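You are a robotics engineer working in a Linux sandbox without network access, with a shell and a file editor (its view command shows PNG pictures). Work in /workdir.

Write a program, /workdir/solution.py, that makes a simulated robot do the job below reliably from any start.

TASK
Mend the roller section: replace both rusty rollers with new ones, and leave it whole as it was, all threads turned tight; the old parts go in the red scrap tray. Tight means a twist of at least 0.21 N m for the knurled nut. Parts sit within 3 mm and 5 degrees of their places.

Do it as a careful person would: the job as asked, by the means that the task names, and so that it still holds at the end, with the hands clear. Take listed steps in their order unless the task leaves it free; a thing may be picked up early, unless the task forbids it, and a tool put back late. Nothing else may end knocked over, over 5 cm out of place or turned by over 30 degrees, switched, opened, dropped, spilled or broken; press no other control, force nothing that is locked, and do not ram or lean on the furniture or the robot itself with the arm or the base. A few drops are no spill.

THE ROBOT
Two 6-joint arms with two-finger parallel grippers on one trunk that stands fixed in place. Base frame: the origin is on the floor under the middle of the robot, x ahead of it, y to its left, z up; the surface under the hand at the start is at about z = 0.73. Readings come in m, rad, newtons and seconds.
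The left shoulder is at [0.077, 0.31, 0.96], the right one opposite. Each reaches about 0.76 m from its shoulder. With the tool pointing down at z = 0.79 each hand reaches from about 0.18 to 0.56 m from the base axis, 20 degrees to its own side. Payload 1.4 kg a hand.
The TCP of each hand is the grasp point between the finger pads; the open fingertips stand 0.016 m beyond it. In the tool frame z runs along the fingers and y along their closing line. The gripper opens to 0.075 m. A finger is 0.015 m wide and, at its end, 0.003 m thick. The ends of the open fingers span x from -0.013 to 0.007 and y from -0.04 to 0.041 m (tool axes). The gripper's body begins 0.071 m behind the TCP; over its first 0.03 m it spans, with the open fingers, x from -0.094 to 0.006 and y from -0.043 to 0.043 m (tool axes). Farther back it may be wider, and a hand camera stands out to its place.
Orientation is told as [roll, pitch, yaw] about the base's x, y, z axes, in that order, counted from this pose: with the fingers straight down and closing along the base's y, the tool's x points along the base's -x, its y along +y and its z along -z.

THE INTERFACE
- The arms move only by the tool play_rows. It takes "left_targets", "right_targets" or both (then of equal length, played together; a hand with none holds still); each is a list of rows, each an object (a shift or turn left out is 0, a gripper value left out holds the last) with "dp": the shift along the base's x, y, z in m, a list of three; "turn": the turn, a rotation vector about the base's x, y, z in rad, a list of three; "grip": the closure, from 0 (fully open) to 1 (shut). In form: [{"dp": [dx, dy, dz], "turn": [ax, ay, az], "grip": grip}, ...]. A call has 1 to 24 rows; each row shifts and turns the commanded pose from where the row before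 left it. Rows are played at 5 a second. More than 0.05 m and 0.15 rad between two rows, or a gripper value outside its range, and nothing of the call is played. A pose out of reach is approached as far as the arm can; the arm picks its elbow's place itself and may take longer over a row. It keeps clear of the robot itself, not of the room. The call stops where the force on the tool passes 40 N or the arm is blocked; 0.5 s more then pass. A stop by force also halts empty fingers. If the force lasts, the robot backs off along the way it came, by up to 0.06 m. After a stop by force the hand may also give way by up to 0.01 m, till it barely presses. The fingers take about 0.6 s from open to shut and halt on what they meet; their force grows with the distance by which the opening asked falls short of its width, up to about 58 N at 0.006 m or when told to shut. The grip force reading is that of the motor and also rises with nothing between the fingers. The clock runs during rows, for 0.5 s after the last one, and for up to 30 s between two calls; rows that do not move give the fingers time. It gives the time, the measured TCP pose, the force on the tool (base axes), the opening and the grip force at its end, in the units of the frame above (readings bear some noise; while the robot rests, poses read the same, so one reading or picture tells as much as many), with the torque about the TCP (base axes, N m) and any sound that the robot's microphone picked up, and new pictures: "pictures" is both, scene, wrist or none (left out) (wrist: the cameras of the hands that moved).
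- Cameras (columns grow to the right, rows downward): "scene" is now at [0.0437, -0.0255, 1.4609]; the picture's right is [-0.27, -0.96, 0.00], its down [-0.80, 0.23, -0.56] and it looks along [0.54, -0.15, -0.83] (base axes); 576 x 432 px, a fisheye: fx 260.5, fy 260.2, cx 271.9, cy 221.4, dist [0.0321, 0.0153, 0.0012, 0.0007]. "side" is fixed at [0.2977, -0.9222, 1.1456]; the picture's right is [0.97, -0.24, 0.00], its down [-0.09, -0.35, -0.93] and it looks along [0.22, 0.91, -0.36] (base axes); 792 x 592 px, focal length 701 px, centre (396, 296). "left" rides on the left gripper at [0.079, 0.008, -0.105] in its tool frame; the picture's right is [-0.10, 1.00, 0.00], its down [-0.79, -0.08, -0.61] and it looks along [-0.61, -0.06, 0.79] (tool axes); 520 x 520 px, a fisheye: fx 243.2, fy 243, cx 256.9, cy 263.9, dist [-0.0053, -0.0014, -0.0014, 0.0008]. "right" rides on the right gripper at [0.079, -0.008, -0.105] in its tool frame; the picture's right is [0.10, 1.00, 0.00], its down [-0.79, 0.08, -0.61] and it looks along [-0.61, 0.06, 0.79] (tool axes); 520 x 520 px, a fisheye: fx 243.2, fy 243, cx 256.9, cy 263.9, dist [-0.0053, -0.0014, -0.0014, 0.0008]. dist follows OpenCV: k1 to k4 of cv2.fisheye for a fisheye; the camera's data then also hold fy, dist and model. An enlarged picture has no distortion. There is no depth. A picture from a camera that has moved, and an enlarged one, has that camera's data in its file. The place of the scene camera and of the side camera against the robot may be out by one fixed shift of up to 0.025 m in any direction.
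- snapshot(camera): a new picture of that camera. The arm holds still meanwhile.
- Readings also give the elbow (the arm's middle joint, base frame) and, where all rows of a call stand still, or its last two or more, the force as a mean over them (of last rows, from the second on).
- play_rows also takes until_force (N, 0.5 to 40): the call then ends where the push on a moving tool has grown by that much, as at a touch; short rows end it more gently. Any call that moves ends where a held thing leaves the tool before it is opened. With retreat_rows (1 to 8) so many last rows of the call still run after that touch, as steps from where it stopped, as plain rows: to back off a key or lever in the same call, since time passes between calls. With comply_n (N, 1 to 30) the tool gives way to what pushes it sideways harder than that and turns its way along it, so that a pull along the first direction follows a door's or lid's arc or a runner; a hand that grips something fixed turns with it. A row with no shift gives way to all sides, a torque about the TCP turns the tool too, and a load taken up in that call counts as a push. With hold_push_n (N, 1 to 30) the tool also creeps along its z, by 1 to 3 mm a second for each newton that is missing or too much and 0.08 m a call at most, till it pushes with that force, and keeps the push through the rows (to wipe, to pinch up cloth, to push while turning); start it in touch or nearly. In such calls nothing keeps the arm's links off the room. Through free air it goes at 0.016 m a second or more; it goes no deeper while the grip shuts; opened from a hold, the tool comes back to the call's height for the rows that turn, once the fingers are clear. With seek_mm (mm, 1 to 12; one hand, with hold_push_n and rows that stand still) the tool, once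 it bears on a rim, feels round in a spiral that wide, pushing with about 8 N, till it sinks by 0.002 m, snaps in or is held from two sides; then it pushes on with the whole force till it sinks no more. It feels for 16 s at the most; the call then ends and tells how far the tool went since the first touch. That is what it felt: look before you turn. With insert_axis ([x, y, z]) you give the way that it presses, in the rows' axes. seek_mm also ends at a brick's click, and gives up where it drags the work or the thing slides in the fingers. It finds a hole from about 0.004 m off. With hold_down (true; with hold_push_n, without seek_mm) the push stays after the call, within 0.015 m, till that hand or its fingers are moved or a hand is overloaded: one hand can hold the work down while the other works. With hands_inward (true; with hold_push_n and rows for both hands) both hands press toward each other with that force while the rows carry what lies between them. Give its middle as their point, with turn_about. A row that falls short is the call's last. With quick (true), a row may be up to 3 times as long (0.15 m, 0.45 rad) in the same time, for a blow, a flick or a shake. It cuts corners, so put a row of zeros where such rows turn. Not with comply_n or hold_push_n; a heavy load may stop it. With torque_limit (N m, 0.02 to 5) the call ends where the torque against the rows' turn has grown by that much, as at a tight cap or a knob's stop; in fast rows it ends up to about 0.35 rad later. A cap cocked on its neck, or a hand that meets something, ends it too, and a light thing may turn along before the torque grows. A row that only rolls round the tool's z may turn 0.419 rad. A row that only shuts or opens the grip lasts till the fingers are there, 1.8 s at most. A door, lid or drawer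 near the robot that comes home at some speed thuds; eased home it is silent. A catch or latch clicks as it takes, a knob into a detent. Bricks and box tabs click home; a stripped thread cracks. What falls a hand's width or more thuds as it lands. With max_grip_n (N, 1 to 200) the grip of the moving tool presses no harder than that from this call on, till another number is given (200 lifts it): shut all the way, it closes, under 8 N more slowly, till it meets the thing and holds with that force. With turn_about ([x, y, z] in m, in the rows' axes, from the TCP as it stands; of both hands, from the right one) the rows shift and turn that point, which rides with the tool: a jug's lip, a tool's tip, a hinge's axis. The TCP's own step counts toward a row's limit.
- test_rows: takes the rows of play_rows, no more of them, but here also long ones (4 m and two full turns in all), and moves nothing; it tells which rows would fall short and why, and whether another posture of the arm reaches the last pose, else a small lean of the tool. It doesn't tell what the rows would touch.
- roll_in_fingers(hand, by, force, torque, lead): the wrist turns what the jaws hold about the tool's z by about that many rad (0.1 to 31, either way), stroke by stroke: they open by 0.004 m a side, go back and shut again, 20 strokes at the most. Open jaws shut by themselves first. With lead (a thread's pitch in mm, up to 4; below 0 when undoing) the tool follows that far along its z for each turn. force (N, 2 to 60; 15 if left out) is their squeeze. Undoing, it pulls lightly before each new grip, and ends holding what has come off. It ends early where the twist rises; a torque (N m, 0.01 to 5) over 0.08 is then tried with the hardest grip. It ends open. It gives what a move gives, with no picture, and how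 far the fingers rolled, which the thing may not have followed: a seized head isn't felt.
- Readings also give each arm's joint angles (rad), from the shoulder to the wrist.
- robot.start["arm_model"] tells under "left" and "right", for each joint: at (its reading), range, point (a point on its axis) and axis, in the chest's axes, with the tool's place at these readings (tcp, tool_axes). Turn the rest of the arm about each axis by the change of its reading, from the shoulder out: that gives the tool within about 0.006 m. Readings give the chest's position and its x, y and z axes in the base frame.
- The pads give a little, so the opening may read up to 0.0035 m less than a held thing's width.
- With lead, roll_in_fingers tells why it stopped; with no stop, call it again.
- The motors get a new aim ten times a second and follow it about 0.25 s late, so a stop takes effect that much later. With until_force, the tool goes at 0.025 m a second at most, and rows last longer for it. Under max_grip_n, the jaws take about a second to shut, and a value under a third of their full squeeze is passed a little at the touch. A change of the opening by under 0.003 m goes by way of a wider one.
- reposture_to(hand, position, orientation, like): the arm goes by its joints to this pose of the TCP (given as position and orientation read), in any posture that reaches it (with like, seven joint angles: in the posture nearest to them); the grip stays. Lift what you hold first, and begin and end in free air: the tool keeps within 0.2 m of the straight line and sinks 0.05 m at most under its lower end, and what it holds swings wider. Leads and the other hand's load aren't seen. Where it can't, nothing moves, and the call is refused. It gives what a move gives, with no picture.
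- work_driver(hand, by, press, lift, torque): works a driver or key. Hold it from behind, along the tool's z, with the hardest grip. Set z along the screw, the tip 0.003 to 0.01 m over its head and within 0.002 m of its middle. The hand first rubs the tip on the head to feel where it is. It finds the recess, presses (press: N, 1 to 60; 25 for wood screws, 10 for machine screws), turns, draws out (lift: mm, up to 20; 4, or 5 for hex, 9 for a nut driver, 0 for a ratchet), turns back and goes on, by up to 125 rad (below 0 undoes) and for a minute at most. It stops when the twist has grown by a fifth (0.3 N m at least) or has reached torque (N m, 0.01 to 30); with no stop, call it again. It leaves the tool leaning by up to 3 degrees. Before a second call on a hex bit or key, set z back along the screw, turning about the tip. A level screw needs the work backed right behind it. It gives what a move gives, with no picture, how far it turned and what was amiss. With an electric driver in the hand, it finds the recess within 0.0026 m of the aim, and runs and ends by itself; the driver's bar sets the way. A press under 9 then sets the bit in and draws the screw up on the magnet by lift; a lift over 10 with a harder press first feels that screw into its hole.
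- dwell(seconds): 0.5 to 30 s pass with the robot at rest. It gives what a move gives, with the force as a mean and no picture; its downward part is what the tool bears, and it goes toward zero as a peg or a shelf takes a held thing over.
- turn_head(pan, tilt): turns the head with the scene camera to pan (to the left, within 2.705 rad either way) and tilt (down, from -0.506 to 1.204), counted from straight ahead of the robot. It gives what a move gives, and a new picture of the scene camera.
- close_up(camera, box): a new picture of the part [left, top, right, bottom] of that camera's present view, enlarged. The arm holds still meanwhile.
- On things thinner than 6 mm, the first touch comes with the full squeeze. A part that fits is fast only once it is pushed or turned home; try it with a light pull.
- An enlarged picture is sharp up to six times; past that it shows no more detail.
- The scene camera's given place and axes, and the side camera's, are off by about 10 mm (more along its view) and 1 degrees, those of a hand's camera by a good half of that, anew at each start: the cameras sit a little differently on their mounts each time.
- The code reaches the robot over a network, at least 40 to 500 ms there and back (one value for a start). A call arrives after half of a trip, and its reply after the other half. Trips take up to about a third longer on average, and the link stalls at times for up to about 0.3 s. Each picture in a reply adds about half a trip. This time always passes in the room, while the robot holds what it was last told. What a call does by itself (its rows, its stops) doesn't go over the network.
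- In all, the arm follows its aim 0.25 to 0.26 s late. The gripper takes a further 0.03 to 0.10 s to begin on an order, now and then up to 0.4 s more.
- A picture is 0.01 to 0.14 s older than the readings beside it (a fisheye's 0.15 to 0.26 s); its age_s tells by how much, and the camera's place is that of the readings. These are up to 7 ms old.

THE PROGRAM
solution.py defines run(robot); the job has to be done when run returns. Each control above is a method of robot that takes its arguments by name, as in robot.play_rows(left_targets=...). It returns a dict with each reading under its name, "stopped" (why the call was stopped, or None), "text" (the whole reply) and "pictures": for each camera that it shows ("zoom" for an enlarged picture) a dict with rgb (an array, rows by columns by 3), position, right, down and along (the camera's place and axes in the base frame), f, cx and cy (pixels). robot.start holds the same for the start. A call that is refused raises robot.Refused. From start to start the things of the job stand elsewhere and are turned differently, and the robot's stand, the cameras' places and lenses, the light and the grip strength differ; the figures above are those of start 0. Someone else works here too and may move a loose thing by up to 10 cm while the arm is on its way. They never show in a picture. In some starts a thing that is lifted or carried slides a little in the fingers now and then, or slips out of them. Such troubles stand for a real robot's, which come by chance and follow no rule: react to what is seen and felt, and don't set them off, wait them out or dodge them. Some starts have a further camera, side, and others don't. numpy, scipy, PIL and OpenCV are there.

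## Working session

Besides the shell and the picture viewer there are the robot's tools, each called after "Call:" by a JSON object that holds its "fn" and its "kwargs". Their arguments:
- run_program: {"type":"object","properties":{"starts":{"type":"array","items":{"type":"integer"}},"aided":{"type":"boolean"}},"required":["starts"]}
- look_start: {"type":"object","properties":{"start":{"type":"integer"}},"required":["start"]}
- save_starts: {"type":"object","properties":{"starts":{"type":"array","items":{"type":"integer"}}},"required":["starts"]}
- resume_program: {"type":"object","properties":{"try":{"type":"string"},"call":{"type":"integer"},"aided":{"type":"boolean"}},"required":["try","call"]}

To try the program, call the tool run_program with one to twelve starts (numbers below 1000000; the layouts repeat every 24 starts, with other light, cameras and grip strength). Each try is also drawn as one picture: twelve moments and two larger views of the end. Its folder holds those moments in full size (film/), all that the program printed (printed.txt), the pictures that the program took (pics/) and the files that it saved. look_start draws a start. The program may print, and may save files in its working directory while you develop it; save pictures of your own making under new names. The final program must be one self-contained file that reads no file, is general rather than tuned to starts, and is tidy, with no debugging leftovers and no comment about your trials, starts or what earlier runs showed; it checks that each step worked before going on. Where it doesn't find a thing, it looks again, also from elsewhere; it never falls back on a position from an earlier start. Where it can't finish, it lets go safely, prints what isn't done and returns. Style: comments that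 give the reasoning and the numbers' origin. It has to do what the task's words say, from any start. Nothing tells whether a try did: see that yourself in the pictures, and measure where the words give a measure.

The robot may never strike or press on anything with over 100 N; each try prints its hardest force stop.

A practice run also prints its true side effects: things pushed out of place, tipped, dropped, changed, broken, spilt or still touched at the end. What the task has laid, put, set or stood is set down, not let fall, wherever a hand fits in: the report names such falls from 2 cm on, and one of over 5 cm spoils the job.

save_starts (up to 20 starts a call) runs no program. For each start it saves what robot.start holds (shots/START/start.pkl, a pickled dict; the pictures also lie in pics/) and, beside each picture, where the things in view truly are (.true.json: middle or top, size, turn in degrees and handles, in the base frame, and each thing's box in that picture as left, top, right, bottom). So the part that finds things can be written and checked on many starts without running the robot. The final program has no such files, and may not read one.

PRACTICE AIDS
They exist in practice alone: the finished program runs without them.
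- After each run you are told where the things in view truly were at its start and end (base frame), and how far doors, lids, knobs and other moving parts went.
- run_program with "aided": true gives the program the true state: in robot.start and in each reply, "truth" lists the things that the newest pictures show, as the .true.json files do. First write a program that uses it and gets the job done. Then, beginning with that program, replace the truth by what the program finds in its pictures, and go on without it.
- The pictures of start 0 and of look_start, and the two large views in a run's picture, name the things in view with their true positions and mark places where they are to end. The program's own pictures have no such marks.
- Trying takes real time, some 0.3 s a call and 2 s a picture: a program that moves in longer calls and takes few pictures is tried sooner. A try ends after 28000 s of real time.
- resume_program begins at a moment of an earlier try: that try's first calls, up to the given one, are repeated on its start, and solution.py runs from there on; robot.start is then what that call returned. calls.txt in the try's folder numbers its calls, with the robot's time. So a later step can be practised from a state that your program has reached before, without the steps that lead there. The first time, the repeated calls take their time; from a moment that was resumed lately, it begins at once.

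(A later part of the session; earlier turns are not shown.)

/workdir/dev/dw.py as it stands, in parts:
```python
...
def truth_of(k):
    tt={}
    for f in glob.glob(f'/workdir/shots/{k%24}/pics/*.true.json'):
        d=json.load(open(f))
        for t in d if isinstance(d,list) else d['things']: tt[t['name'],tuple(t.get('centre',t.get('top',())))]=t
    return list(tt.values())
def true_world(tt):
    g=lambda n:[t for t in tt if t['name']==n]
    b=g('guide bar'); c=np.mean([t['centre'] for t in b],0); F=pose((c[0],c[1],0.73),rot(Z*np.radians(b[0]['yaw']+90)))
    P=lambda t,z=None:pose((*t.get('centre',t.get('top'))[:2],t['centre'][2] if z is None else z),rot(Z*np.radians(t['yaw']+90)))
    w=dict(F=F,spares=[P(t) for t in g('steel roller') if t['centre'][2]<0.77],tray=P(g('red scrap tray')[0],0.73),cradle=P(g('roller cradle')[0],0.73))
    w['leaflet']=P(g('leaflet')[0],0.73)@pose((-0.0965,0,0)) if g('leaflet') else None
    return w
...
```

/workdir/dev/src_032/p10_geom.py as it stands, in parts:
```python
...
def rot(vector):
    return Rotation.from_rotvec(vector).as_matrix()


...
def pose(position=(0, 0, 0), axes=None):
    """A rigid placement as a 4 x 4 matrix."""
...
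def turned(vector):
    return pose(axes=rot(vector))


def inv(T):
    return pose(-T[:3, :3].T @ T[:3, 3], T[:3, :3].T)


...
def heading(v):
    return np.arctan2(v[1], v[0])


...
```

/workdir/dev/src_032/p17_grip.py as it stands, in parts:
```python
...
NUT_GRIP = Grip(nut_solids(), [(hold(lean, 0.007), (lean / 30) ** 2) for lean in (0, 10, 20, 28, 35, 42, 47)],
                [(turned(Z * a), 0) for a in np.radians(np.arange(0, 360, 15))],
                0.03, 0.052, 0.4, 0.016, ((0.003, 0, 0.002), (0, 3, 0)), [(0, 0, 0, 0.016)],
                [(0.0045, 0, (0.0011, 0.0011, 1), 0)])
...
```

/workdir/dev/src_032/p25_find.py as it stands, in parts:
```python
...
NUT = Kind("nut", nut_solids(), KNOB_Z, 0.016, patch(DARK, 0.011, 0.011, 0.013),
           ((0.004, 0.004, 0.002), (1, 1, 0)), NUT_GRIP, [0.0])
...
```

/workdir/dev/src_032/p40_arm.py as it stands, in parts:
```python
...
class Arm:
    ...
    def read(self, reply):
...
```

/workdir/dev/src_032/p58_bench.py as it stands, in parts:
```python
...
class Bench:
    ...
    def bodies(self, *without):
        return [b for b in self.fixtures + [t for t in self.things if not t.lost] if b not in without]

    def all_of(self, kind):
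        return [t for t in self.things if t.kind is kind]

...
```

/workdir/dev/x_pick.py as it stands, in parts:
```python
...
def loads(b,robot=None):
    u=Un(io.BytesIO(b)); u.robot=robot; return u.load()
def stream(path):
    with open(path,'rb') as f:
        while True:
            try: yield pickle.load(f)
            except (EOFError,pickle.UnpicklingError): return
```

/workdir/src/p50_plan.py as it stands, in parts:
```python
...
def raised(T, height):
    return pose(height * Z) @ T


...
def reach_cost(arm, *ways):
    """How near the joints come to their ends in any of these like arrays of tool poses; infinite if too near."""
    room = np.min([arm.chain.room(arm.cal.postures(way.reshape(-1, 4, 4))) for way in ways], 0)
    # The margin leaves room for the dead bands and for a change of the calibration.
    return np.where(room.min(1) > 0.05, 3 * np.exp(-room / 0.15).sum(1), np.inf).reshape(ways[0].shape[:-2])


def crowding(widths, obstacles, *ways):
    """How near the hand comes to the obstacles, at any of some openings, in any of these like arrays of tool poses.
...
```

```bash
cd /workdir; cat dev/x_tail.py dev/x_pick.py; cat dev/dw.py; cat dev/mock.py; tail -20 runs/032_start250/out.txt | cut -c1-220
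```

```text
OUT=open('out.txt','w'); CALLS=open('calls.pkl','wb'); STATES=open('states.pkl','wb')
class S: shares=[]; n=0; t=0; job=None; truth=[]; F=None; tag=''; cpu=time.process_time(); last={}
def P(*a): print('[%d %.0f]'%(S.n,S.t),*a,file=OUT); OUT.flush()
class Spy:
    def __init__(s,r): s._r=r; s.start=r.start; s.Refused=r.Refused
    def __getattr__(s,name):
        def f(**k):
            r=getattr(s._r,name)(**k); S.n+=1; S.t=r.get('time',S.t)
            if r.get('truth'): S.truth=r['truth']
            if 'left_position' in r: S.last=r
            pickle.dump(dict(n=S.n,name=name,tag=S.tag,args=k,r={a:b for a,b in r.items() if a!='pictures'},pics={c:{a:(b if a!='rgb' else cv2.imencode('.png',b)[1]) for a,b in p.items()} for c,p in r.get('pictures',{}).items()}),CALLS); CALLS.flush()
            odd=[a for a in r if a not in s.start and 'allow a turn' not in a and 'of its own' not in a and a not in ('taken','stops so far') and a not in('stopped','truth','pictures','text') and 'mean' not in a]
            if r.get('stopped') or odd: P('   !',(r.get('stopped') or '')[:130],[(a,r[a]) for a in odd])
            return r
        return f
def state(what,**k): pickle.dump(dict(n=S.n,what=what,job=dumps(S.job),**k),STATES); STATES.flush()
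TN={'nut':'knurled nut','bar':'guide bar','rusty roller':'rusty roller','new roller':'steel roller','scrap tray':'red scrap tray','cradle':'roller cradle'}
def inF(T):
    A=inv(S.job.frame.T)@T; return np.r_[A[:3,3]*1e3,np.degrees(wrap(heading(A[:3,0]),np.pi)),np.degrees(np.arcsin(A[2,0]))].round(1)
def terr(thing):
    if S.F is None:
        b=[t for t in S.truth if t['name']=='guide bar']
        if len(b)==2 and all(t.seated for t in S.job.all_of(BAR)):
            c=np.mean([t['centre'] for t in b],0); F=pose((c[0],c[1],0.73),rot(Z*np.radians(b[0]['yaw']+90)))
            S.F=F if F[:3,0]@S.job.frame.T[:3,0]>0 else F@turned(Z*np.pi)
        if S.F is None: return ''
    T=S.F@inv(S.job.frame.T)@thing.T
    c=[t for t in S.truth if t['name']==TN[thing.kind.name] and 'centre' in t]
    if not c: return ''
    t=min(c,key=lambda t:np.linalg.norm(T[:3,3]-t['centre']))
    return 'err %s yaw %.1f tilt(true) %.1f'%(((T[:3,3]-t['centre'])@S.F[:3,:3]*1e3).round(1),np.degrees(wrap(heading(T[:3,0])-np.radians(t['yaw']+90),np.pi)) if thing.kind is not NUT else 0,t.get('tilt',0))
def hook(cls,name):
    def deco(g):
        f=getattr(cls,name); h=lambda *a,**k:g(f,*a,**k); h.__name__=name; setattr(cls,name,h)
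    return deco
_fit=fit
def fit(*a,**k):
    r=_fit(*a,**k); S.share=r[1]; S.shares.append(r[1]); return r
@hook(Bench,'look')
def _(f,s,arm,*a,**k):
    state('look',arm=arm.name); T=arm.tool; v=f(s,arm,*a,**k)
    P('  look',arm.name[0],'placed %.2f'%S.share if v.placed else 'unplaced %.2f'%S.share,mm(between(T,arm.tool)).round(1)); return v
@hook(Bench,'locate')
def _(f,s,view,t):
    T=t.T; S.shares=[]; r=f(s,view,t); P('  locate',t.kind.name,'/'.join('%.0f'%(100*x) for x in S.shares),inF(t.T),'moved',mm(between(T,t.T)).round(1),terr(t)); state('located',arm=s.out[0].name); return r
@hook(Bench,'changes')
def _(f,s,*a):
    b=[t.T for t in s.things]; r=f(s,*a)
    for T,t in zip(b,s.things):
        if T is not t.T: P('  CHANGE',t.kind.name,inF(T),'->',inF(t.T),terr(t))
    return r
@hook(Bench,'check_grasp')
def _(f,s,arm,*a,**k):
    g=arm.grasp; S.shares=[]; r=f(s,arm,*a,**k); P('  grasp',arm.held.kind.name,'/'.join('%.0f'%(100*x) for x in S.shares[2:]),'w %.1f'%(arm.width*1e3),inF(arm.held.T),'slid',mm(between(g,arm.grasp)).round(1),terr(arm.held)); state('grasp',arm=arm.name); return r
@hook(Bench,'survey')
def _(f,s):
    f(s); P(' frame',s.frame.T[:3,3]*1e3,np.degrees(heading(s.frame.T[:3,0])).round(1),'leaflet',[inF(b.T) for b in s.fixtures[2:]])
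    for t in s.things:
        if not t.seated: P('  ',t.kind.name,'LOST' if t.lost else inF(t.T),terr(t))
@hook(Bench,'search')
def _(f,s,t):
    if t.lost: P(' SEARCH',t.kind.name); f(s,t); P(' found',inF(t.T),terr(t))
@hook(Job,'plan')
def _(f,s,thing,goals,costs):
    r=f(s,thing,goals,costs); H=inv(thing.T)@r[1]
    P(' plan %s[%s off%.0f p%.0f t%.0f%s]'%(thing.kind.name,r[0].name[0],H[0,3]*1e3,np.degrees(np.arcsin(r[1][:3,2]@thing.T[:3,0])),np.degrees(np.arcsin(r[1][2,1])),'' if r[2] is goals else ' VIA')); return r
@hook(Job,'reach')
def _(f,s,arm,thing,T):
    b=thing.T; r=f(s,arm,thing,T)
    P(' reach',r,mm(between(thing.T@inv(b)@T,arm.tool)).round(1) if r else ''); return r
@hook(Job,'lower')
def _(f,s,arm,*a,**k):
    t=arm.held; r='failed'
    try: r=f(s,arm,*a,**k); return r
    finally: P(' lower',r,inF(t.T),'F',arm.reply[arm.name+'_contact_force'])
@hook(Job,'wrench')
def _(f,s,*a):
    w=f(s,*a); P(' turn[%s lean%.0f win%.0f]'%(w.arm.name[0],np.degrees(np.arccos(-w.grasp[2,2])),np.degrees(w.last-w.first))); return w
@hook(Wrench,'stroke')
def _(f,s,*a,**k):
    r=f(s,*a,**k); n=s.arm.name; rp=s.arm.reply
    P('  stroke','%.2f'%s.turns,'w %.1f'%(s.arm.width*1e3),'G',rp[n+'_gripper_force'],'Tz',rp[n+'_torque'][2],'F',rp[n+'_contact_force'],'at',(((s.arm.tool@inv(s.grasp))[:3,3]-s.nut.home[:3,3])*1e3).round(1)); return r
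@hook(Setback,'__init__')
def _(f,s,*a):
    if 'torque' not in a[0]: P('SETBACK',a[0][:90])
    return f(s,*a)
@hook(Wrench,'comes_off')
def _(f,s):
    z=s.arm.tool[2,3]; g=s.arm.glide; zs=[]
    def spy(*a,**k): g(*a,**k); zs.append((round((s.arm.tool[2,3]-z)*1e3,1),s.arm.reply[s.arm.name+'_contact_force'][2]))
    s.arm.glide=spy
    try: r=f(s)
    finally: del s.arm.glide
    P('  pull',r,*['%.1f mm %.0f N;'%q for q in zs]); return r
def run(robot):
    r=Spy(robot); first=0; S.truth=robot.start.get('truth',[])
    cfg=json.load(open('/workdir/dev/cfg.json'))
    if robot.start.get('time',1)==0 and 'arm_model' in robot.start and not cfg.get('resume') and not cfg.get('state'): job=Job(r)
    elif cfg.get('state'):
        run_,n,what=cfg['state']; job=loads([s for s in stream(f'/workdir/runs/{run_}/states.pkl') if s['n']==n and s['what']==what][-1]['job'],r); S.n=n; first=99
        S.F=[c for c in stream(f'/workdir/runs/{run_}/check.pkl')][-1]['F']; job.mat=loads(open(f'/workdir/runs/{run_}/mat.pkl','rb').read())
        for a in job.arms:
            if not hasattr(a,'sent'):
                a.sent=a.chain.forward(a.chain.at)[0]; a.lead=np.array([-1,1])[:,None]*np.array([0.0055,0.022,0.013,0.014,0.014,0.01])
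                for c in stream(f'/workdir/runs/{run_}/calls.pkl'):
                    if c['n']<=n and c['name']=='play_rows':
                        for x in c['args'].get(a.name+'_targets',[]): a.sent=moved(a.sent,np.r_[x['dp'],x['turn']].round(4))
    else:
        run_,first=cfg['resume']; c=[c for c in stream(f'/workdir/runs/{run_}/check.pkl') if c['step']==first][0]
        job=loads(c['job'],r); S.n,S.t,S.F=c['n'],c['t'],c['F']
        if job.mat is None and first>0: job.mat=loads(open(f'/workdir/runs/{run_}/mat.pkl','rb').read())
    S.job=job; CK=open('check.pkl','wb')
    try:
        for i,(task,*step) in enumerate(job.steps()):
            if i<first: continue
            if i>=cfg.get('until',99): break
            if job.mat and not os.path.exists('mat.pkl'):
                v,job.mat.views=job.mat.views,None; open('mat.pkl','wb').write(dumps(job.mat,False)); job.mat.views=v
            pickle.dump(dict(step=i,n=S.n,t=S.t,F=S.F,job=dumps(job)),CK); CK.flush()
            S.tag=task; P('STEP',i,step[0].__name__,*[a.kind.name for a in step[1:] if isinstance(a,Thing)],'cpu %.0f'%(time.process_time()-S.cpu))
            job.attempt(*step)
        if 'extra' in _G: extra(job)
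        P('DONE')
    except GiveUp as e: P('GIVEUP',task,e); print('GIVEUP',task,e); job.abandon()
    except Exception: P(traceback.format_exc()); print('EXC')
def DAB(arm,thing,aim,drift,landed,height,ledge):
    k=(1e3,1e3,57.3); P('   dab %.0f'%(ledge*1e3),'aim',(aim*k).round(1),'drift',(drift*k).round(1),'at',(landed*k).round(1),'h %.1f'%(height*1e3),'tilt %.1f'%np.degrees(thing.T[2,0]),'F',arm.reply[arm.name+'_contact_force'])
@hook(Job,'jiggle')
def _(f,s,arm,T):
    P(' JIGGLE from',inF(arm.held.T)); g=arm.glide; ys=[]
    def spy(*a,**k): g(*a,**k); ys.append(mm(between(T,arm.tool))[[0,2]].round(0).tolist())
    arm.glide=spy
    try: f(s,arm,T)
    finally: del arm.glide
    P('  ',*ys)
@hook(Job,'rake')
def _(f,s,t,touches,push):
    c,a,A,B=raking(s.arms,t,t.T,s.mat,s.bodies(t),touches)
    P(' RAKE',t.kind.name,inF(t.T),'cost %.1f'%c,'pitch %.0f'%np.degrees(np.arcsin(A[:3,2]@t.T[:3,0])),terr(t))
    g=Arm.glide; zs=[]; W=inv(pose(t.T[:3,3],rot(Z*heading((B-A)[:3,3]))))
    def spy(a,*x,**k): g(a,*x,**k); zs.append('%s F%s'%((apply(W@a.tool,(-0.003,0,0.016))*1e3).round(1)[::2],np.round(a.reply[a.name+'_contact_force'])))
    Arm.glide=spy
    try: f(s,t,touches,push)
    finally: Arm.glide=g; P('   ',*zs)
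_wl=work_loose
def work_loose(arm):
    g=Arm.glide; o=[]; A=arm.tool; low=apply(A,[(x,0,0.016) for x in FINGER[0,1:3]])[:,2].min()-arm.held.T[2,3]
    def spy(a,*x,**k): g(a,*x,**k); d=mm(between(A,a.tool)); o.append('%.0f:%.0f'%(-k['push'],d[2]))
    Arm.glide=spy
    try: _wl(arm)
    finally: Arm.glide=g; P(' LOOSE sq',arm.squeeze,'low %.1f'%(low*1e3),'w %.1f'%(arm.width*1e3),*o)


import pickle, io, os, time, json, traceback
np.set_printoptions(precision=2,suppress=True,linewidth=200)
def mm(t): return np.r_[t[:3]*1e3,np.degrees(t[3:])]
_G=globals()
_NAMED={id(v):k for k,v in list(_G.items()) if isinstance(v,(Kind,Grip)) or v is ROOM}
_NAMED.update({id(v.solids):k+'.solids' for k,v in list(_G.items()) if isinstance(v,Kind)})
_NAMED[id(BAR_ON_SIDE)]='BAR_ON_SIDE'
class Pk(pickle.Pickler):
    light=False
    def persistent_id(s,o):
        if isinstance(o,type) and _G.get(o.__name__) is o and o.__module__==Job.__module__: return o.__name__
        if id(o) in _NAMED: return _NAMED[id(o)]
        if type(o).__name__=='Spy': return 'ROBOT'
        if s.light and isinstance(o,(Mat,View)): return 'None'
class Un(pickle.Unpickler):
    robot=None
    def persistent_load(s,k): return s.robot if k=='ROBOT' else eval(k,_G)
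def dumps(o,light=True):
    f=io.BytesIO(); p=Pk(f,4); p.light=light; p.dump(o); return f.getvalue()
def loads(b,robot=None):
    u=Un(io.BytesIO(b)); u.robot=robot; return u.load()
def stream(path):
    with open(path,'rb') as f:
        while True:
            try: yield pickle.load(f)
            except (EOFError,pickle.UnpicklingError): return
# development helpers (not part of the solution)
import sys, pickle, json, glob, os, time
for _f in ['p10_geom','p20_fit','p15_parts','p17_grip','p25_find','p30_kin','p40_arm','p50_plan','p55_nut','p58_bench','p60_job']:
    _f='/workdir/src/%s.py'%_f
    if os.path.exists(_f): exec(compile(open(_f).read(),_f,'exec'))
np.set_printoptions(precision=2,suppress=True,linewidth=170)
def load(path):
    d=json.load(open(path+'.json')); d['rgb']=cv2.imread(path+'.png')[:,:,::-1]; return d
def overlay(view,traced,others=(),scale=2,crop=None):
    im=cv2.resize(view.rgb[:,:,::-1].astype(np.uint8),None,fx=scale,fy=scale,interpolation=cv2.INTER_CUBIC)
    o=Outline(view,traced,others,np.zeros(3))
    if len(o):
      f,w,_=match(view,o,2)
      for p,ff,ww in zip(o.pixels,f,w):
        q=(p+0.5)*scale-0.5
        cv2.circle(im,(int(q[0]*16),int(q[1]*16)),14,(0,255,0) if ww>0.25 and abs(ff)<1 else (255,0,255),-1,cv2.LINE_AA,4)
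    if crop: im=im[crop[1]*scale:crop[3]*scale,crop[0]*scale:crop[2]*scale]
    return im
def mm(t): return np.r_[t[:3]*1e3,np.degrees(t[3:])]
def grid(ims,n):
    h=max(i.shape[0] for i in ims); w=max(i.shape[1] for i in ims)
    ims=[cv2.copyMakeBorder(i,0,h-i.shape[0],0,w-i.shape[1],0) for i in ims]
    while len(ims)%n: ims.append(np.zeros_like(ims[0]))
    return np.vstack([np.hstack(ims[i:i+n]) for i in range(0,len(ims),n)])
def oldlog(run): return pickle.load(open(f'/workdir/runs/{run}/log.pkl','rb'))
def getview(e,c=None):
    p=dict(e['pics'][c] if c else list(e['pics'].values())[0]); p['rgb']=cv2.imdecode(p['rgb'],1); return View(p)
def gettool(r,h): return pose(r[h+'_position'],Rotation.from_euler('xyz',r[h+'_orientation']).as_matrix()@DOWN)
def whole(F):
    B=[Body(frame_solids(),F)]
    for u in (-RAIL_U,RAIL_U):
        B+= [Body(bar_solids(),F@pose((u,0,0.059),rot(Z*np.pi/2))),Body(nut_solids(),F@pose((u,0,0.082)))]
    for i,v in enumerate(SLOT_V): B.append(Body(roller_solids(i%2==1),F@pose((0,v,AXLE_Z))))
    return B
def bgr(v): return v.rgb[:,:,::-1].astype(np.uint8).copy()
def truth_of(k):
    tt={}
    for f in glob.glob(f'/workdir/shots/{k%24}/pics/*.true.json'):
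        d=json.load(open(f))
        for t in d if isinstance(d,list) else d['things']: tt[t['name'],tuple(t.get('centre',t.get('top',())))]=t
    return list(tt.values())
def true_world(tt):
    g=lambda n:[t for t in tt if t['name']==n]
    b=g('guide bar'); c=np.mean([t['centre'] for t in b],0); F=pose((c[0],c[1],0.73),rot(Z*np.radians(b[0]['yaw']+90)))
    P=lambda t,z=None:pose((*t.get('centre',t.get('top'))[:2],t['centre'][2] if z is None else z),rot(Z*np.radians(t['yaw']+90)))
    w=dict(F=F,spares=[P(t) for t in g('steel roller') if t['centre'][2]<0.77],tray=P(g('red scrap tray')[0],0.73),cradle=P(g('roller cradle')[0],0.73))
    w['leaflet']=P(g('leaflet')[0],0.73)@pose((-0.0965,0,0)) if g('leaflet') else None
    return w
exec(open('/workdir/dev/x_pick.py').read())
def calls(run): return {c['n']:c for c in stream(f'/workdir/runs/{run}/calls.pkl')}
def states(run): return list(stream(f'/workdir/runs/{run}/states.pkl'))
def look_at(run,n,what=None):
    """job, arm and placed view of picture call n"""
    C=calls(run); st=[s for s in states(run) if (s['n']==n-1 and s['what']=='look' if what is None else s['n']==n and s['what']==what)][0]
    job=loads(st['job']); arm=[a for a in job.arms if a.name==st['arm']][0]; v=getview(C[n])
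    if what is None:
        arm.look=lambda: (arm.place(v),v)[1]
        job.look(arm)
    else: arm.place(v)
    return job,arm,v
def drawmap(job,extra=(),size=520):
    F=job.frame.T; im=np.zeros((size,int(size*1.9),3),np.uint8); sc=size/0.75
    def px(p): p=np.asarray(p); return np.stack([im.shape[1]/2-(p[...,1]-0.05)*sc,size-(p[...,0]-0.1)*sc],-1)
    g=np.mgrid[0:im.shape[0],0:im.shape[1]]; P=np.stack([0.1+(size-g[0])/sc,0.05+(im.shape[1]/2-g[1])/sc],-1)
    r=job.mat.room(P); im[...,1]=np.clip(r*4000,0,110)+30*(r>0)
    for b,col in [(b,(255,255,255)) for b in job.bodies(ROOM)]+[(b,(0,255,255)) for b in job.reserved.values()]+[(b,(0,0,255)) for b in extra]:
        c=[(x,y,0) for x,y in ((b.low[0],b.low[1]),(b.high[0],b.low[1]),(b.high[0],b.high[1]),(b.low[0],b.high[1]))]
        cv2.polylines(im,[px(apply(b.T,c)).astype(np.int32)],True,col,1)
    return im

def newmat(run):
    C=calls(run); ck=[c for c in stream(f'/workdir/runs/{run}/check.pkl') if c['step']==1][0]; job=loads(ck['job'])
    ns=[n for n in C if C[n]['name']=='turn_head' and n<ck['n']][-1]
    views=[getview(C[n]) for n in range(ns,ns+4)]
    for v in views: v.T=job.scene_fix@v.T
    mat=Mat(views,job.MIDDLE,job.HALF,job.frame.T[:3,3]); mat.survey(job.bodies(ROOM)); return mat
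# kinematic stand-in for the robot, to test the planning only
exec(open('/workdir/dev/dw.py').read())
class Mock:
    class Refused(Exception): pass
    def __init__(s,k):
        s.start=pickle.load(open(f'/workdir/shots/{k%24}/start.pkl','rb')); s.t=0; s.job=None; s.state={}; s.low=[]; s.calls=0
    def play_rows(s,quick=False,max_grip_n=0,**k):
        n='left' if 'left_targets' in k else 'right'; arm=[a for a in s.job.arms if a.name==n][0]; rows=k[n+'_targets']; c=arm.chain
        T,w=s.state.get(n,(c.forward(c.at)[0],0.075)); Ts=[]; rep={'stopped':None}
        for r in rows:
            T=moved(T,np.r_[r['dp'],r['turn']]); Ts.append(T)
            if 'grip' in r: w=0.075*(1-r['grip'])
        s.t+=0.2*len(rows)+0.8; s.calls+=1
        q=c.backward(np.array(Ts))
        if c.room(q).min()<-0.012: print('   LIMIT',c.room(q).min(0))
        near=[t for t in s.job.things if t.kind.grip and not t.lost and clearance(T[None],np.array([[-0.003,0,0.005,0]]),[t])[0]<0.002]
        if arm.held: near=[arm.held]
        if near: w=max(w,near[0].kind.grip.size-0.001)
        g=clearance(np.array(Ts),hand_balls(w),s.job.bodies(*near)).min()
        if g<-0.0015: print('   HAND TOUCH %.1f'%(g*1e3),s.tag)
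        s.state[n]=T,w; e=Rotation.from_matrix(T[:3,:3]@DOWN).as_euler('xyz')
        rep.update({n+'_position':T[:3,3],n+'_orientation':e,n+'_joint angles':np.insert(q[-1],2,0),n+'_grip_width':w})
        s.rep={**getattr(s,'rep',s.start),**rep}
        return s.rep
    def dwell(s,seconds): s.t+=seconds; s.calls+=1; return s.rep
class MJob(Job):
    def survey(s):
        w=s.w; F=w['F']
        if F[:2,0]@F[:2,3]<0: F=F@turned(Z*np.pi)
        s.frame=Body(frame_solids(),F); s.fixtures.append(s.frame)
        lf=w['leaflet']
        if lf is None or lf[:2,0]@F[:2,0]<0 or True: lf=F@pose(s.lf[:2]+(0,),rot(Z*np.radians(s.lf[2])))
        s.fixtures.append(Body(leaflet_solids(),lf))
        s.things=[Thing(OLD_ROLLER if i%2 else NEW_ROLLER,F@x,True) for i,x in enumerate(ROLLER_SEATS)]+[Thing(k,F@x,True) for k,xs in ((BAR,BAR_SEATS),(NUT,NUT_SEATS)) for x in xs]
        s.things+=[Thing(TRAY,w['tray']),Thing(CRADLE,w['cradle'])]+[Thing(NEW_ROLLER,T) for T in w['spares']]
        for t in s.things: t.home=t.T if t.seated else None
        s.spares=s.things[-2:]
        m=Mat.__new__(Mat); m.cell=0.7/160; st=np.arange(-0.7,0.7,m.cell); m.points=np.stack(np.broadcast_arrays(0.45+st,0.08+st[:,None],TABLE_Z),-1)
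        L=apply(inv(F),m.points); free=(L[...,0]>-0.25)&(L[...,0]<0.3)&(L[...,1]>-0.55)&(L[...,1]<0.55)
        m.space=cv2.distanceTransform(free.astype(np.uint8),cv2.DIST_L2,5)*m.cell; s.mat=m
        for a in s.arms: s.stow(a)
    def look(s,arm,mount=False):
        arm.cal.arrive(arm.q); s.robot.t+=0.5; s.pics+=1
        class V: placed=True
        return V
    def locate(s,v,t): pass
    def changes(s,*a): return False
    def lower(s,arm,*a):
        g=Job.lower(s,arm,*a)
        if g: arm.held.T=raised(arm.held.T,0.002); arm.carry(arm.held)
        return g
    def attempt(s,step,*a):
        try: return step(*a)
        except Setback as e: raise GiveUp(e)
    def check_grasp(s,arm): s.look(arm)
    def plan(s,thing,goals,costs):
        r=Job.plan(s,thing,goals,costs); H=inv(thing.T)@r[1]
        s.note+=' %s[%s off%.0f p%.0f t%.0f%s]'%(thing.kind.name[:3],r[0].name[0],H[0,3]*1e3,np.degrees(np.arcsin(r[1][:3,2]@thing.T[:3,0])),np.degrees(np.arcsin(r[1][2,1])),'' if r[2] is goals else ' VIA')
        return r
    def wrench(s,nut):
        w=Job.wrench(s,nut); s.note+=' turn[%s lean%.0f win%.0f]'%(w.arm.name[0],np.degrees(np.arccos(-w.grasp[2,2])),np.degrees(w.last-w.first)); return w
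    def calibrate(s,arm):
        for sw in (0,.9,-.9): s.look_at(s.frame.T[:3,3],sw,arm)
    def recover(s): print('   SETBACK',sys.exc_info()[1],s.robot.tag); Job.recover(s)
def feel_in(arm,goal): return goal
_co=Wrench.comes_off
Wrench.comes_off=lambda s: s.turns>6.2 and _co(s)
_st=Wrench.stroke
def _stroke(s,*a,**k):
    _st(s,*a,**k); s.arm.reply[s.arm.name+'_torque']=[0,0,0.5*(s.turns<0)]; return s.turns>0 or 'torque_limit' not in k
Wrench.stroke=_stroke
LF={4:(.183,.005,9),5:(.231,-.095,3),6:(.222,-.028,3),16:(.192,.115,3),18:(.185,-.055,-3),20:(.217,.02,0),21:(.24,-.007,0)}
def trial(k,jit=0):
    r=Mock(k); j=MJob(r); r.job=j; j.w=true_world(truth_of(k)); j.note=''; j.pics=0
    if k in LF: j.lf=LF[k]
    elif j.w['leaflet'] is not None:
        F=j.w['F']; F=F if F[:2,0]@F[:2,3]>0 else F@turned(Z*np.pi); A=inv(F)@j.w['leaflet']; j.lf=(A[0,3],A[1,3],np.degrees(wrap(heading(A[:3,0]),np.pi)))
    else: j.lf=(0.18,0,0)
    for a in j.arms: a.lead[:]=0; a.BAND_GROWTH=a.BAND_GROWTH*0; a.cal.x[:]=0; a.STIFFNESS=a.STIFFNESS*1e6; a.LATE=a.LATE*0
    t=time.time()
    for task,*step in j.steps():
        r.tag=task
        try: j.attempt(*step)
        except GiveUp as e: print('   GIVEUP',task,e); break
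        if step[0]==j.scrap: A=inv(j.all_of(TRAY)[0].T)@step[1].T; j.note+='{%.0f,%.0f,%.0f}'%(*A[:2,3]*1e3,np.degrees(wrap(heading(A[:3,0]),np.pi)))
        if step[0]==j.park: A=inv(j.frame.T)@step[1].T; j.note+='(%.0f,%.0f,%.0f)'%(*A[:2,3]*1e3,np.degrees(wrap(heading(A[:3,0]),np.pi)))
    print(k,'robot %.0fs calls %d pics %d cpu %.0fs'%(r.t,r.calls,j.pics,time.time()-t),j.note[:520],flush=True)
if __name__=='__main__':
    for k in map(int,sys.argv[1:]): trial(k)
[38 179]   stroke 2.67 w 28.2 G 52.0 Tz -0.07 F [2.3, 2.6, 0.1] at [-0.5  1.3  3.3]
[40 188]   stroke 3.33 w 27.3 G 52.1 Tz 0.0 F [3.3, 1.9, 1.0] at [-0.2  1.2  5.3]
[42 197]   stroke 3.98 w 28.4 G 52.6 Tz 0.01 F [3.3, 1.5, -0.6] at [-0.3  1.2  5.3]
[44 206]   stroke 4.64 w 28.9 G 51.6 Tz -0.02 F [2.8, 1.2, -0.8] at [-0.1  0.6  5.1]
[46 215]   stroke 5.30 w 27.6 G 51.5 Tz -0.08 F [3.4, 2.7, -0.7] at [ 0.9 -0.1  6.7]
[48 223]   stroke 5.63 w 26.9 G 51.9 Tz -0.01 F [-3.6, -2.0, -0.9] at [-0.1  0.3  7. ]
[53 228]   pull False 1.8 mm -18 N; -0.0 mm 4 N;
[55 235]   stroke 5.96 w 28.5 G 52.2 Tz -0.01 F [-3.2, -0.9, 0.9] at [-0.6  0.3  7.4]
[60 241]   pull False 1.7 mm -18 N; 0.2 mm 0 N;
[62 248]   stroke 6.29 w 28.5 G 52.5 Tz 0.0 F [-3.0, -1.4, -0.5] at [0.2 0.4 7.6]
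[65 251]   pull True 21.9 mm -2 N;
[66 251]   look l placed 0.95 [ 0.2 -0.1 -0.2 -0.  -0.1  0.1]
[66 251]   grasp nut  w 28.5 [-93.3   0.3 111.9 -42.7   0.3] slid [ 0.6 -0.1 -0.3  0.  -0.1  0. ] err [-0.3 -0.   3.9] yaw 0.0 tilt(true) 0.0
[69 260]   look l placed 0.72 [ 1.9 -0.2  0.7  0.  -0.1 -0.1]
[69 260]   grasp nut  w 28.5 [-141.6  -50.3   32.1   32.2    0.2] slid [ 0.3  0.  -0.3 -0.  -0.1 -0. ] err [-0.5  0.2  3.1] yaw 0.0 tilt(true) 0.0
[73 267]  lower True [-142.8  -50.5   13.7   32.3   -0.1] F [-0.6, -0.1, 6.6]
[76 271]   look l placed 0.79 [-0.4 -0.1 -0.7  0.   0.1 -0. ]
[76 271]   locate nut 89 [-142.4  -50.3   14.2   32.3   -0.1] moved [ 0.2  0.4  0.5  0.  -0.  -0. ] err [0.1 0.2 4.2] yaw 0.0 tilt(true) 0.0
[76 271] STEP 8 take_off nut cpu 72
[76 271] GIVEUP taking the nuts off a nut is out of reach
```

```bash
cd /workdir; cat > /tmp/a.py <<'E'
exec(open('/workdir/dev/dw.py').read())
job=loads(list(stream('runs/032_start250/check.pkl'))[-1]['job'])
nut=job.all_of(NUT)[1]
print('frame',job.frame.T[:3,3],np.degrees(heading(job.frame.T[:3,0])))
print('nut',nut.home[:3,3])
for b in job.fixtures[2:]: A=inv(job.frame.T)@b.T; print('leaflet',A[:3,3],np.degrees(heading(A[:3,0])))
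tt=truth_of(250)
for t in tt:
    if t['name']=='leaflet': print(t)
w=true_world(tt)
if w['leaflet'] is not None:
    F=w['F']; F=F if F[:2,0]@F[:2,3]>0 else F@turned(Z*np.pi); A=inv(F)@w['leaflet']; print(A[:3,3],np.degrees(heading(A[:3,0])))
for arm in job.arms:
    centre=nut.home[:3,3]; obstacles=job.bodies(nut)
    print(arm.name,np.linalg.norm((centre-arm.chain.base)[:2]))
    headings = heading(centre - arm.chain.base) + np.radians(np.arange(-150, 151, 10))
    nuts = np.array([pose(centre, rot(Z * a)) for a in headings])
    for grasp, cost in zip(NUT_GRIP.holds, NUT_GRIP.costs):
        ways = nuts @ grasp, raised(nuts @ grasp, 0.024)
        r,c = reach_cost(arm, *ways) , crowding(NUT_GRIP.widths, obstacles, *ways)
        if np.isfinite(r).any():
            print(' lean %.0f'%np.degrees(np.arccos(-grasp[2,2])),'r',' '.join('%.1f'%x if np.isfinite(x) else '-' for x in r)); print('        c',' '.join('%.1f'%x if np.isfinite(x) else '-' for x in c))
E
python3 /tmp/a.py; head -16 runs/032_start250/out.txt | cut -c1-200
```

```text
frame [0.45 0.38 0.73] 44.1090471949337
nut [0.52 0.45 0.81]
leaflet [ 0.22 -0.04 -0.  ] 6.000000000001892
{'name': 'leaflet', 'centre': [0.685, 0.598, 0.863], 'size': [0.42, 0.193, 0.265], 'yaw': -39.0, 'tilt': 0, 'foot_top_z': [0.73, 0.995], 'box': [289, 192, 521, 441]}
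[ 0.22 -0.03  0.  ] 5.999999999999994
right 0.8746008298941341
left 0.4785027330910003
 lean 0 r - - - 1.6 0.7 0.5 0.5 0.6 0.9 1.3 2.0 3.4 - - - - - - - 3.9 2.2 1.4 1.0 0.7 0.6 0.8 1.6 - - - -
        c - - - - - - - - - - - - - - - - - - - - - - - - - - - - - - -
 lean 10 r - - - 3.0 1.4 0.8 0.6 0.4 0.4 0.3 0.3 0.2 0.2 0.2 0.2 0.2 0.2 0.2 0.2 0.2 0.2 0.3 0.3 0.5 0.7 1.2 2.7 - - - -
        c - - - - - - - - - - - - - - - - - - - - - - - - - - - - - - -
 lean 20 r - - - - - 1.6 0.7 0.4 0.2 0.1 0.1 0.0 0.0 0.0 0.0 0.0 0.0 0.0 0.0 0.0 0.1 0.1 0.2 0.4 0.8 2.1 - - - - -
        c - - - - - - - - - - - - - - - - - - - - - - - - - - - - - - -
 lean 28 r - - - - - - 1.0 0.3 0.1 0.0 0.0 0.0 0.0 0.0 0.0 0.0 0.0 0.0 0.0 0.0 0.0 0.0 0.1 0.3 1.1 3.6 - - - - -
        c - - - - - - - - - - - - - - - - - - - - - - - - - - - - - - -
 lean 35 r - - - - - - 1.5 0.4 0.1 0.0 0.0 0.0 0.0 0.0 0.0 0.0 0.0 0.0 0.0 0.0 0.0 0.0 0.1 0.4 1.5 - - - - - -
        c - - - - - - - - - - - - - - - - - - - - - - - - - - - - - - -
 lean 42 r - - - - - - 2.6 0.4 0.1 0.0 0.0 0.0 0.0 0.0 0.0 0.0 0.0 0.0 0.0 0.0 0.0 0.0 0.1 0.4 2.3 - - - - - -
        c - - - - - - - - - - - - - - - - - - - - - - - - - - - - - - -
 lean 47 r - - - - - - - 0.5 0.1 0.0 0.0 0.0 0.0 0.0 0.0 0.0 0.0 0.0 0.0 0.0 0.0 0.0 0.1 0.5 3.5 - - - - - -
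        c - - - - - - - - - - - - - - - - - - - - - - - - - - - - - - -
[0 0] STEP 0 survey cpu 0
[9 18]  frame [448.71 381.7  730.  ] 44.1 leaflet [array([219.5, -38.3,  -0. ,   6. ,  -0. ])]
[9 18]    scrap tray [ -30.5 -334.2   -0.    -0.1   -0. ] 
[9 18]    cradle [-29.4 318.    0.   -1.1   0. ] err [ -0.1  -1.9 -10. ] yaw -1.1 tilt(true) 0.0
[9 18]    new roller [-156.5  103.    20.   -82.9    1.7] err [0.1 0.8 0. ] yaw -0.9 tilt(true) 0.0
[9 18]    new roller LOST err [  0.4 -35.  -44. ] yaw 0.0 tilt(true) 0.0
[9 18] STEP 1 calibrate cpu 31
[12 60]   look r placed 0.83 [  3.6 -22.4  -8.6  -4.7   0.4  -1.3]
[14 64]   look r placed 0.89 [-2.1 -3.7  0.7 -0.7  0.  -0.4]
[17 76]   look r placed 0.86 [-1.5 -0.1 -1.1 -0.1  0.3  0.1]
[17 76] STEP 2 calibrate cpu 43
[22 100]   look l placed 0.91 [-2.2 -9.4  0.3  3.1  0.5 -7.6]
[24 105]   look l placed 0.77 [-2.2 -0.5 -1.1 -0.2  0.2 -0.2]
[27 120]   look l placed 0.89 [ 1.3  1.2 -0.1 -0.2 -0.2 -0. ]
[27 120] STEP 3 search new roller cpu 53
[27 120] STEP 4 search new roller cpu 53
```

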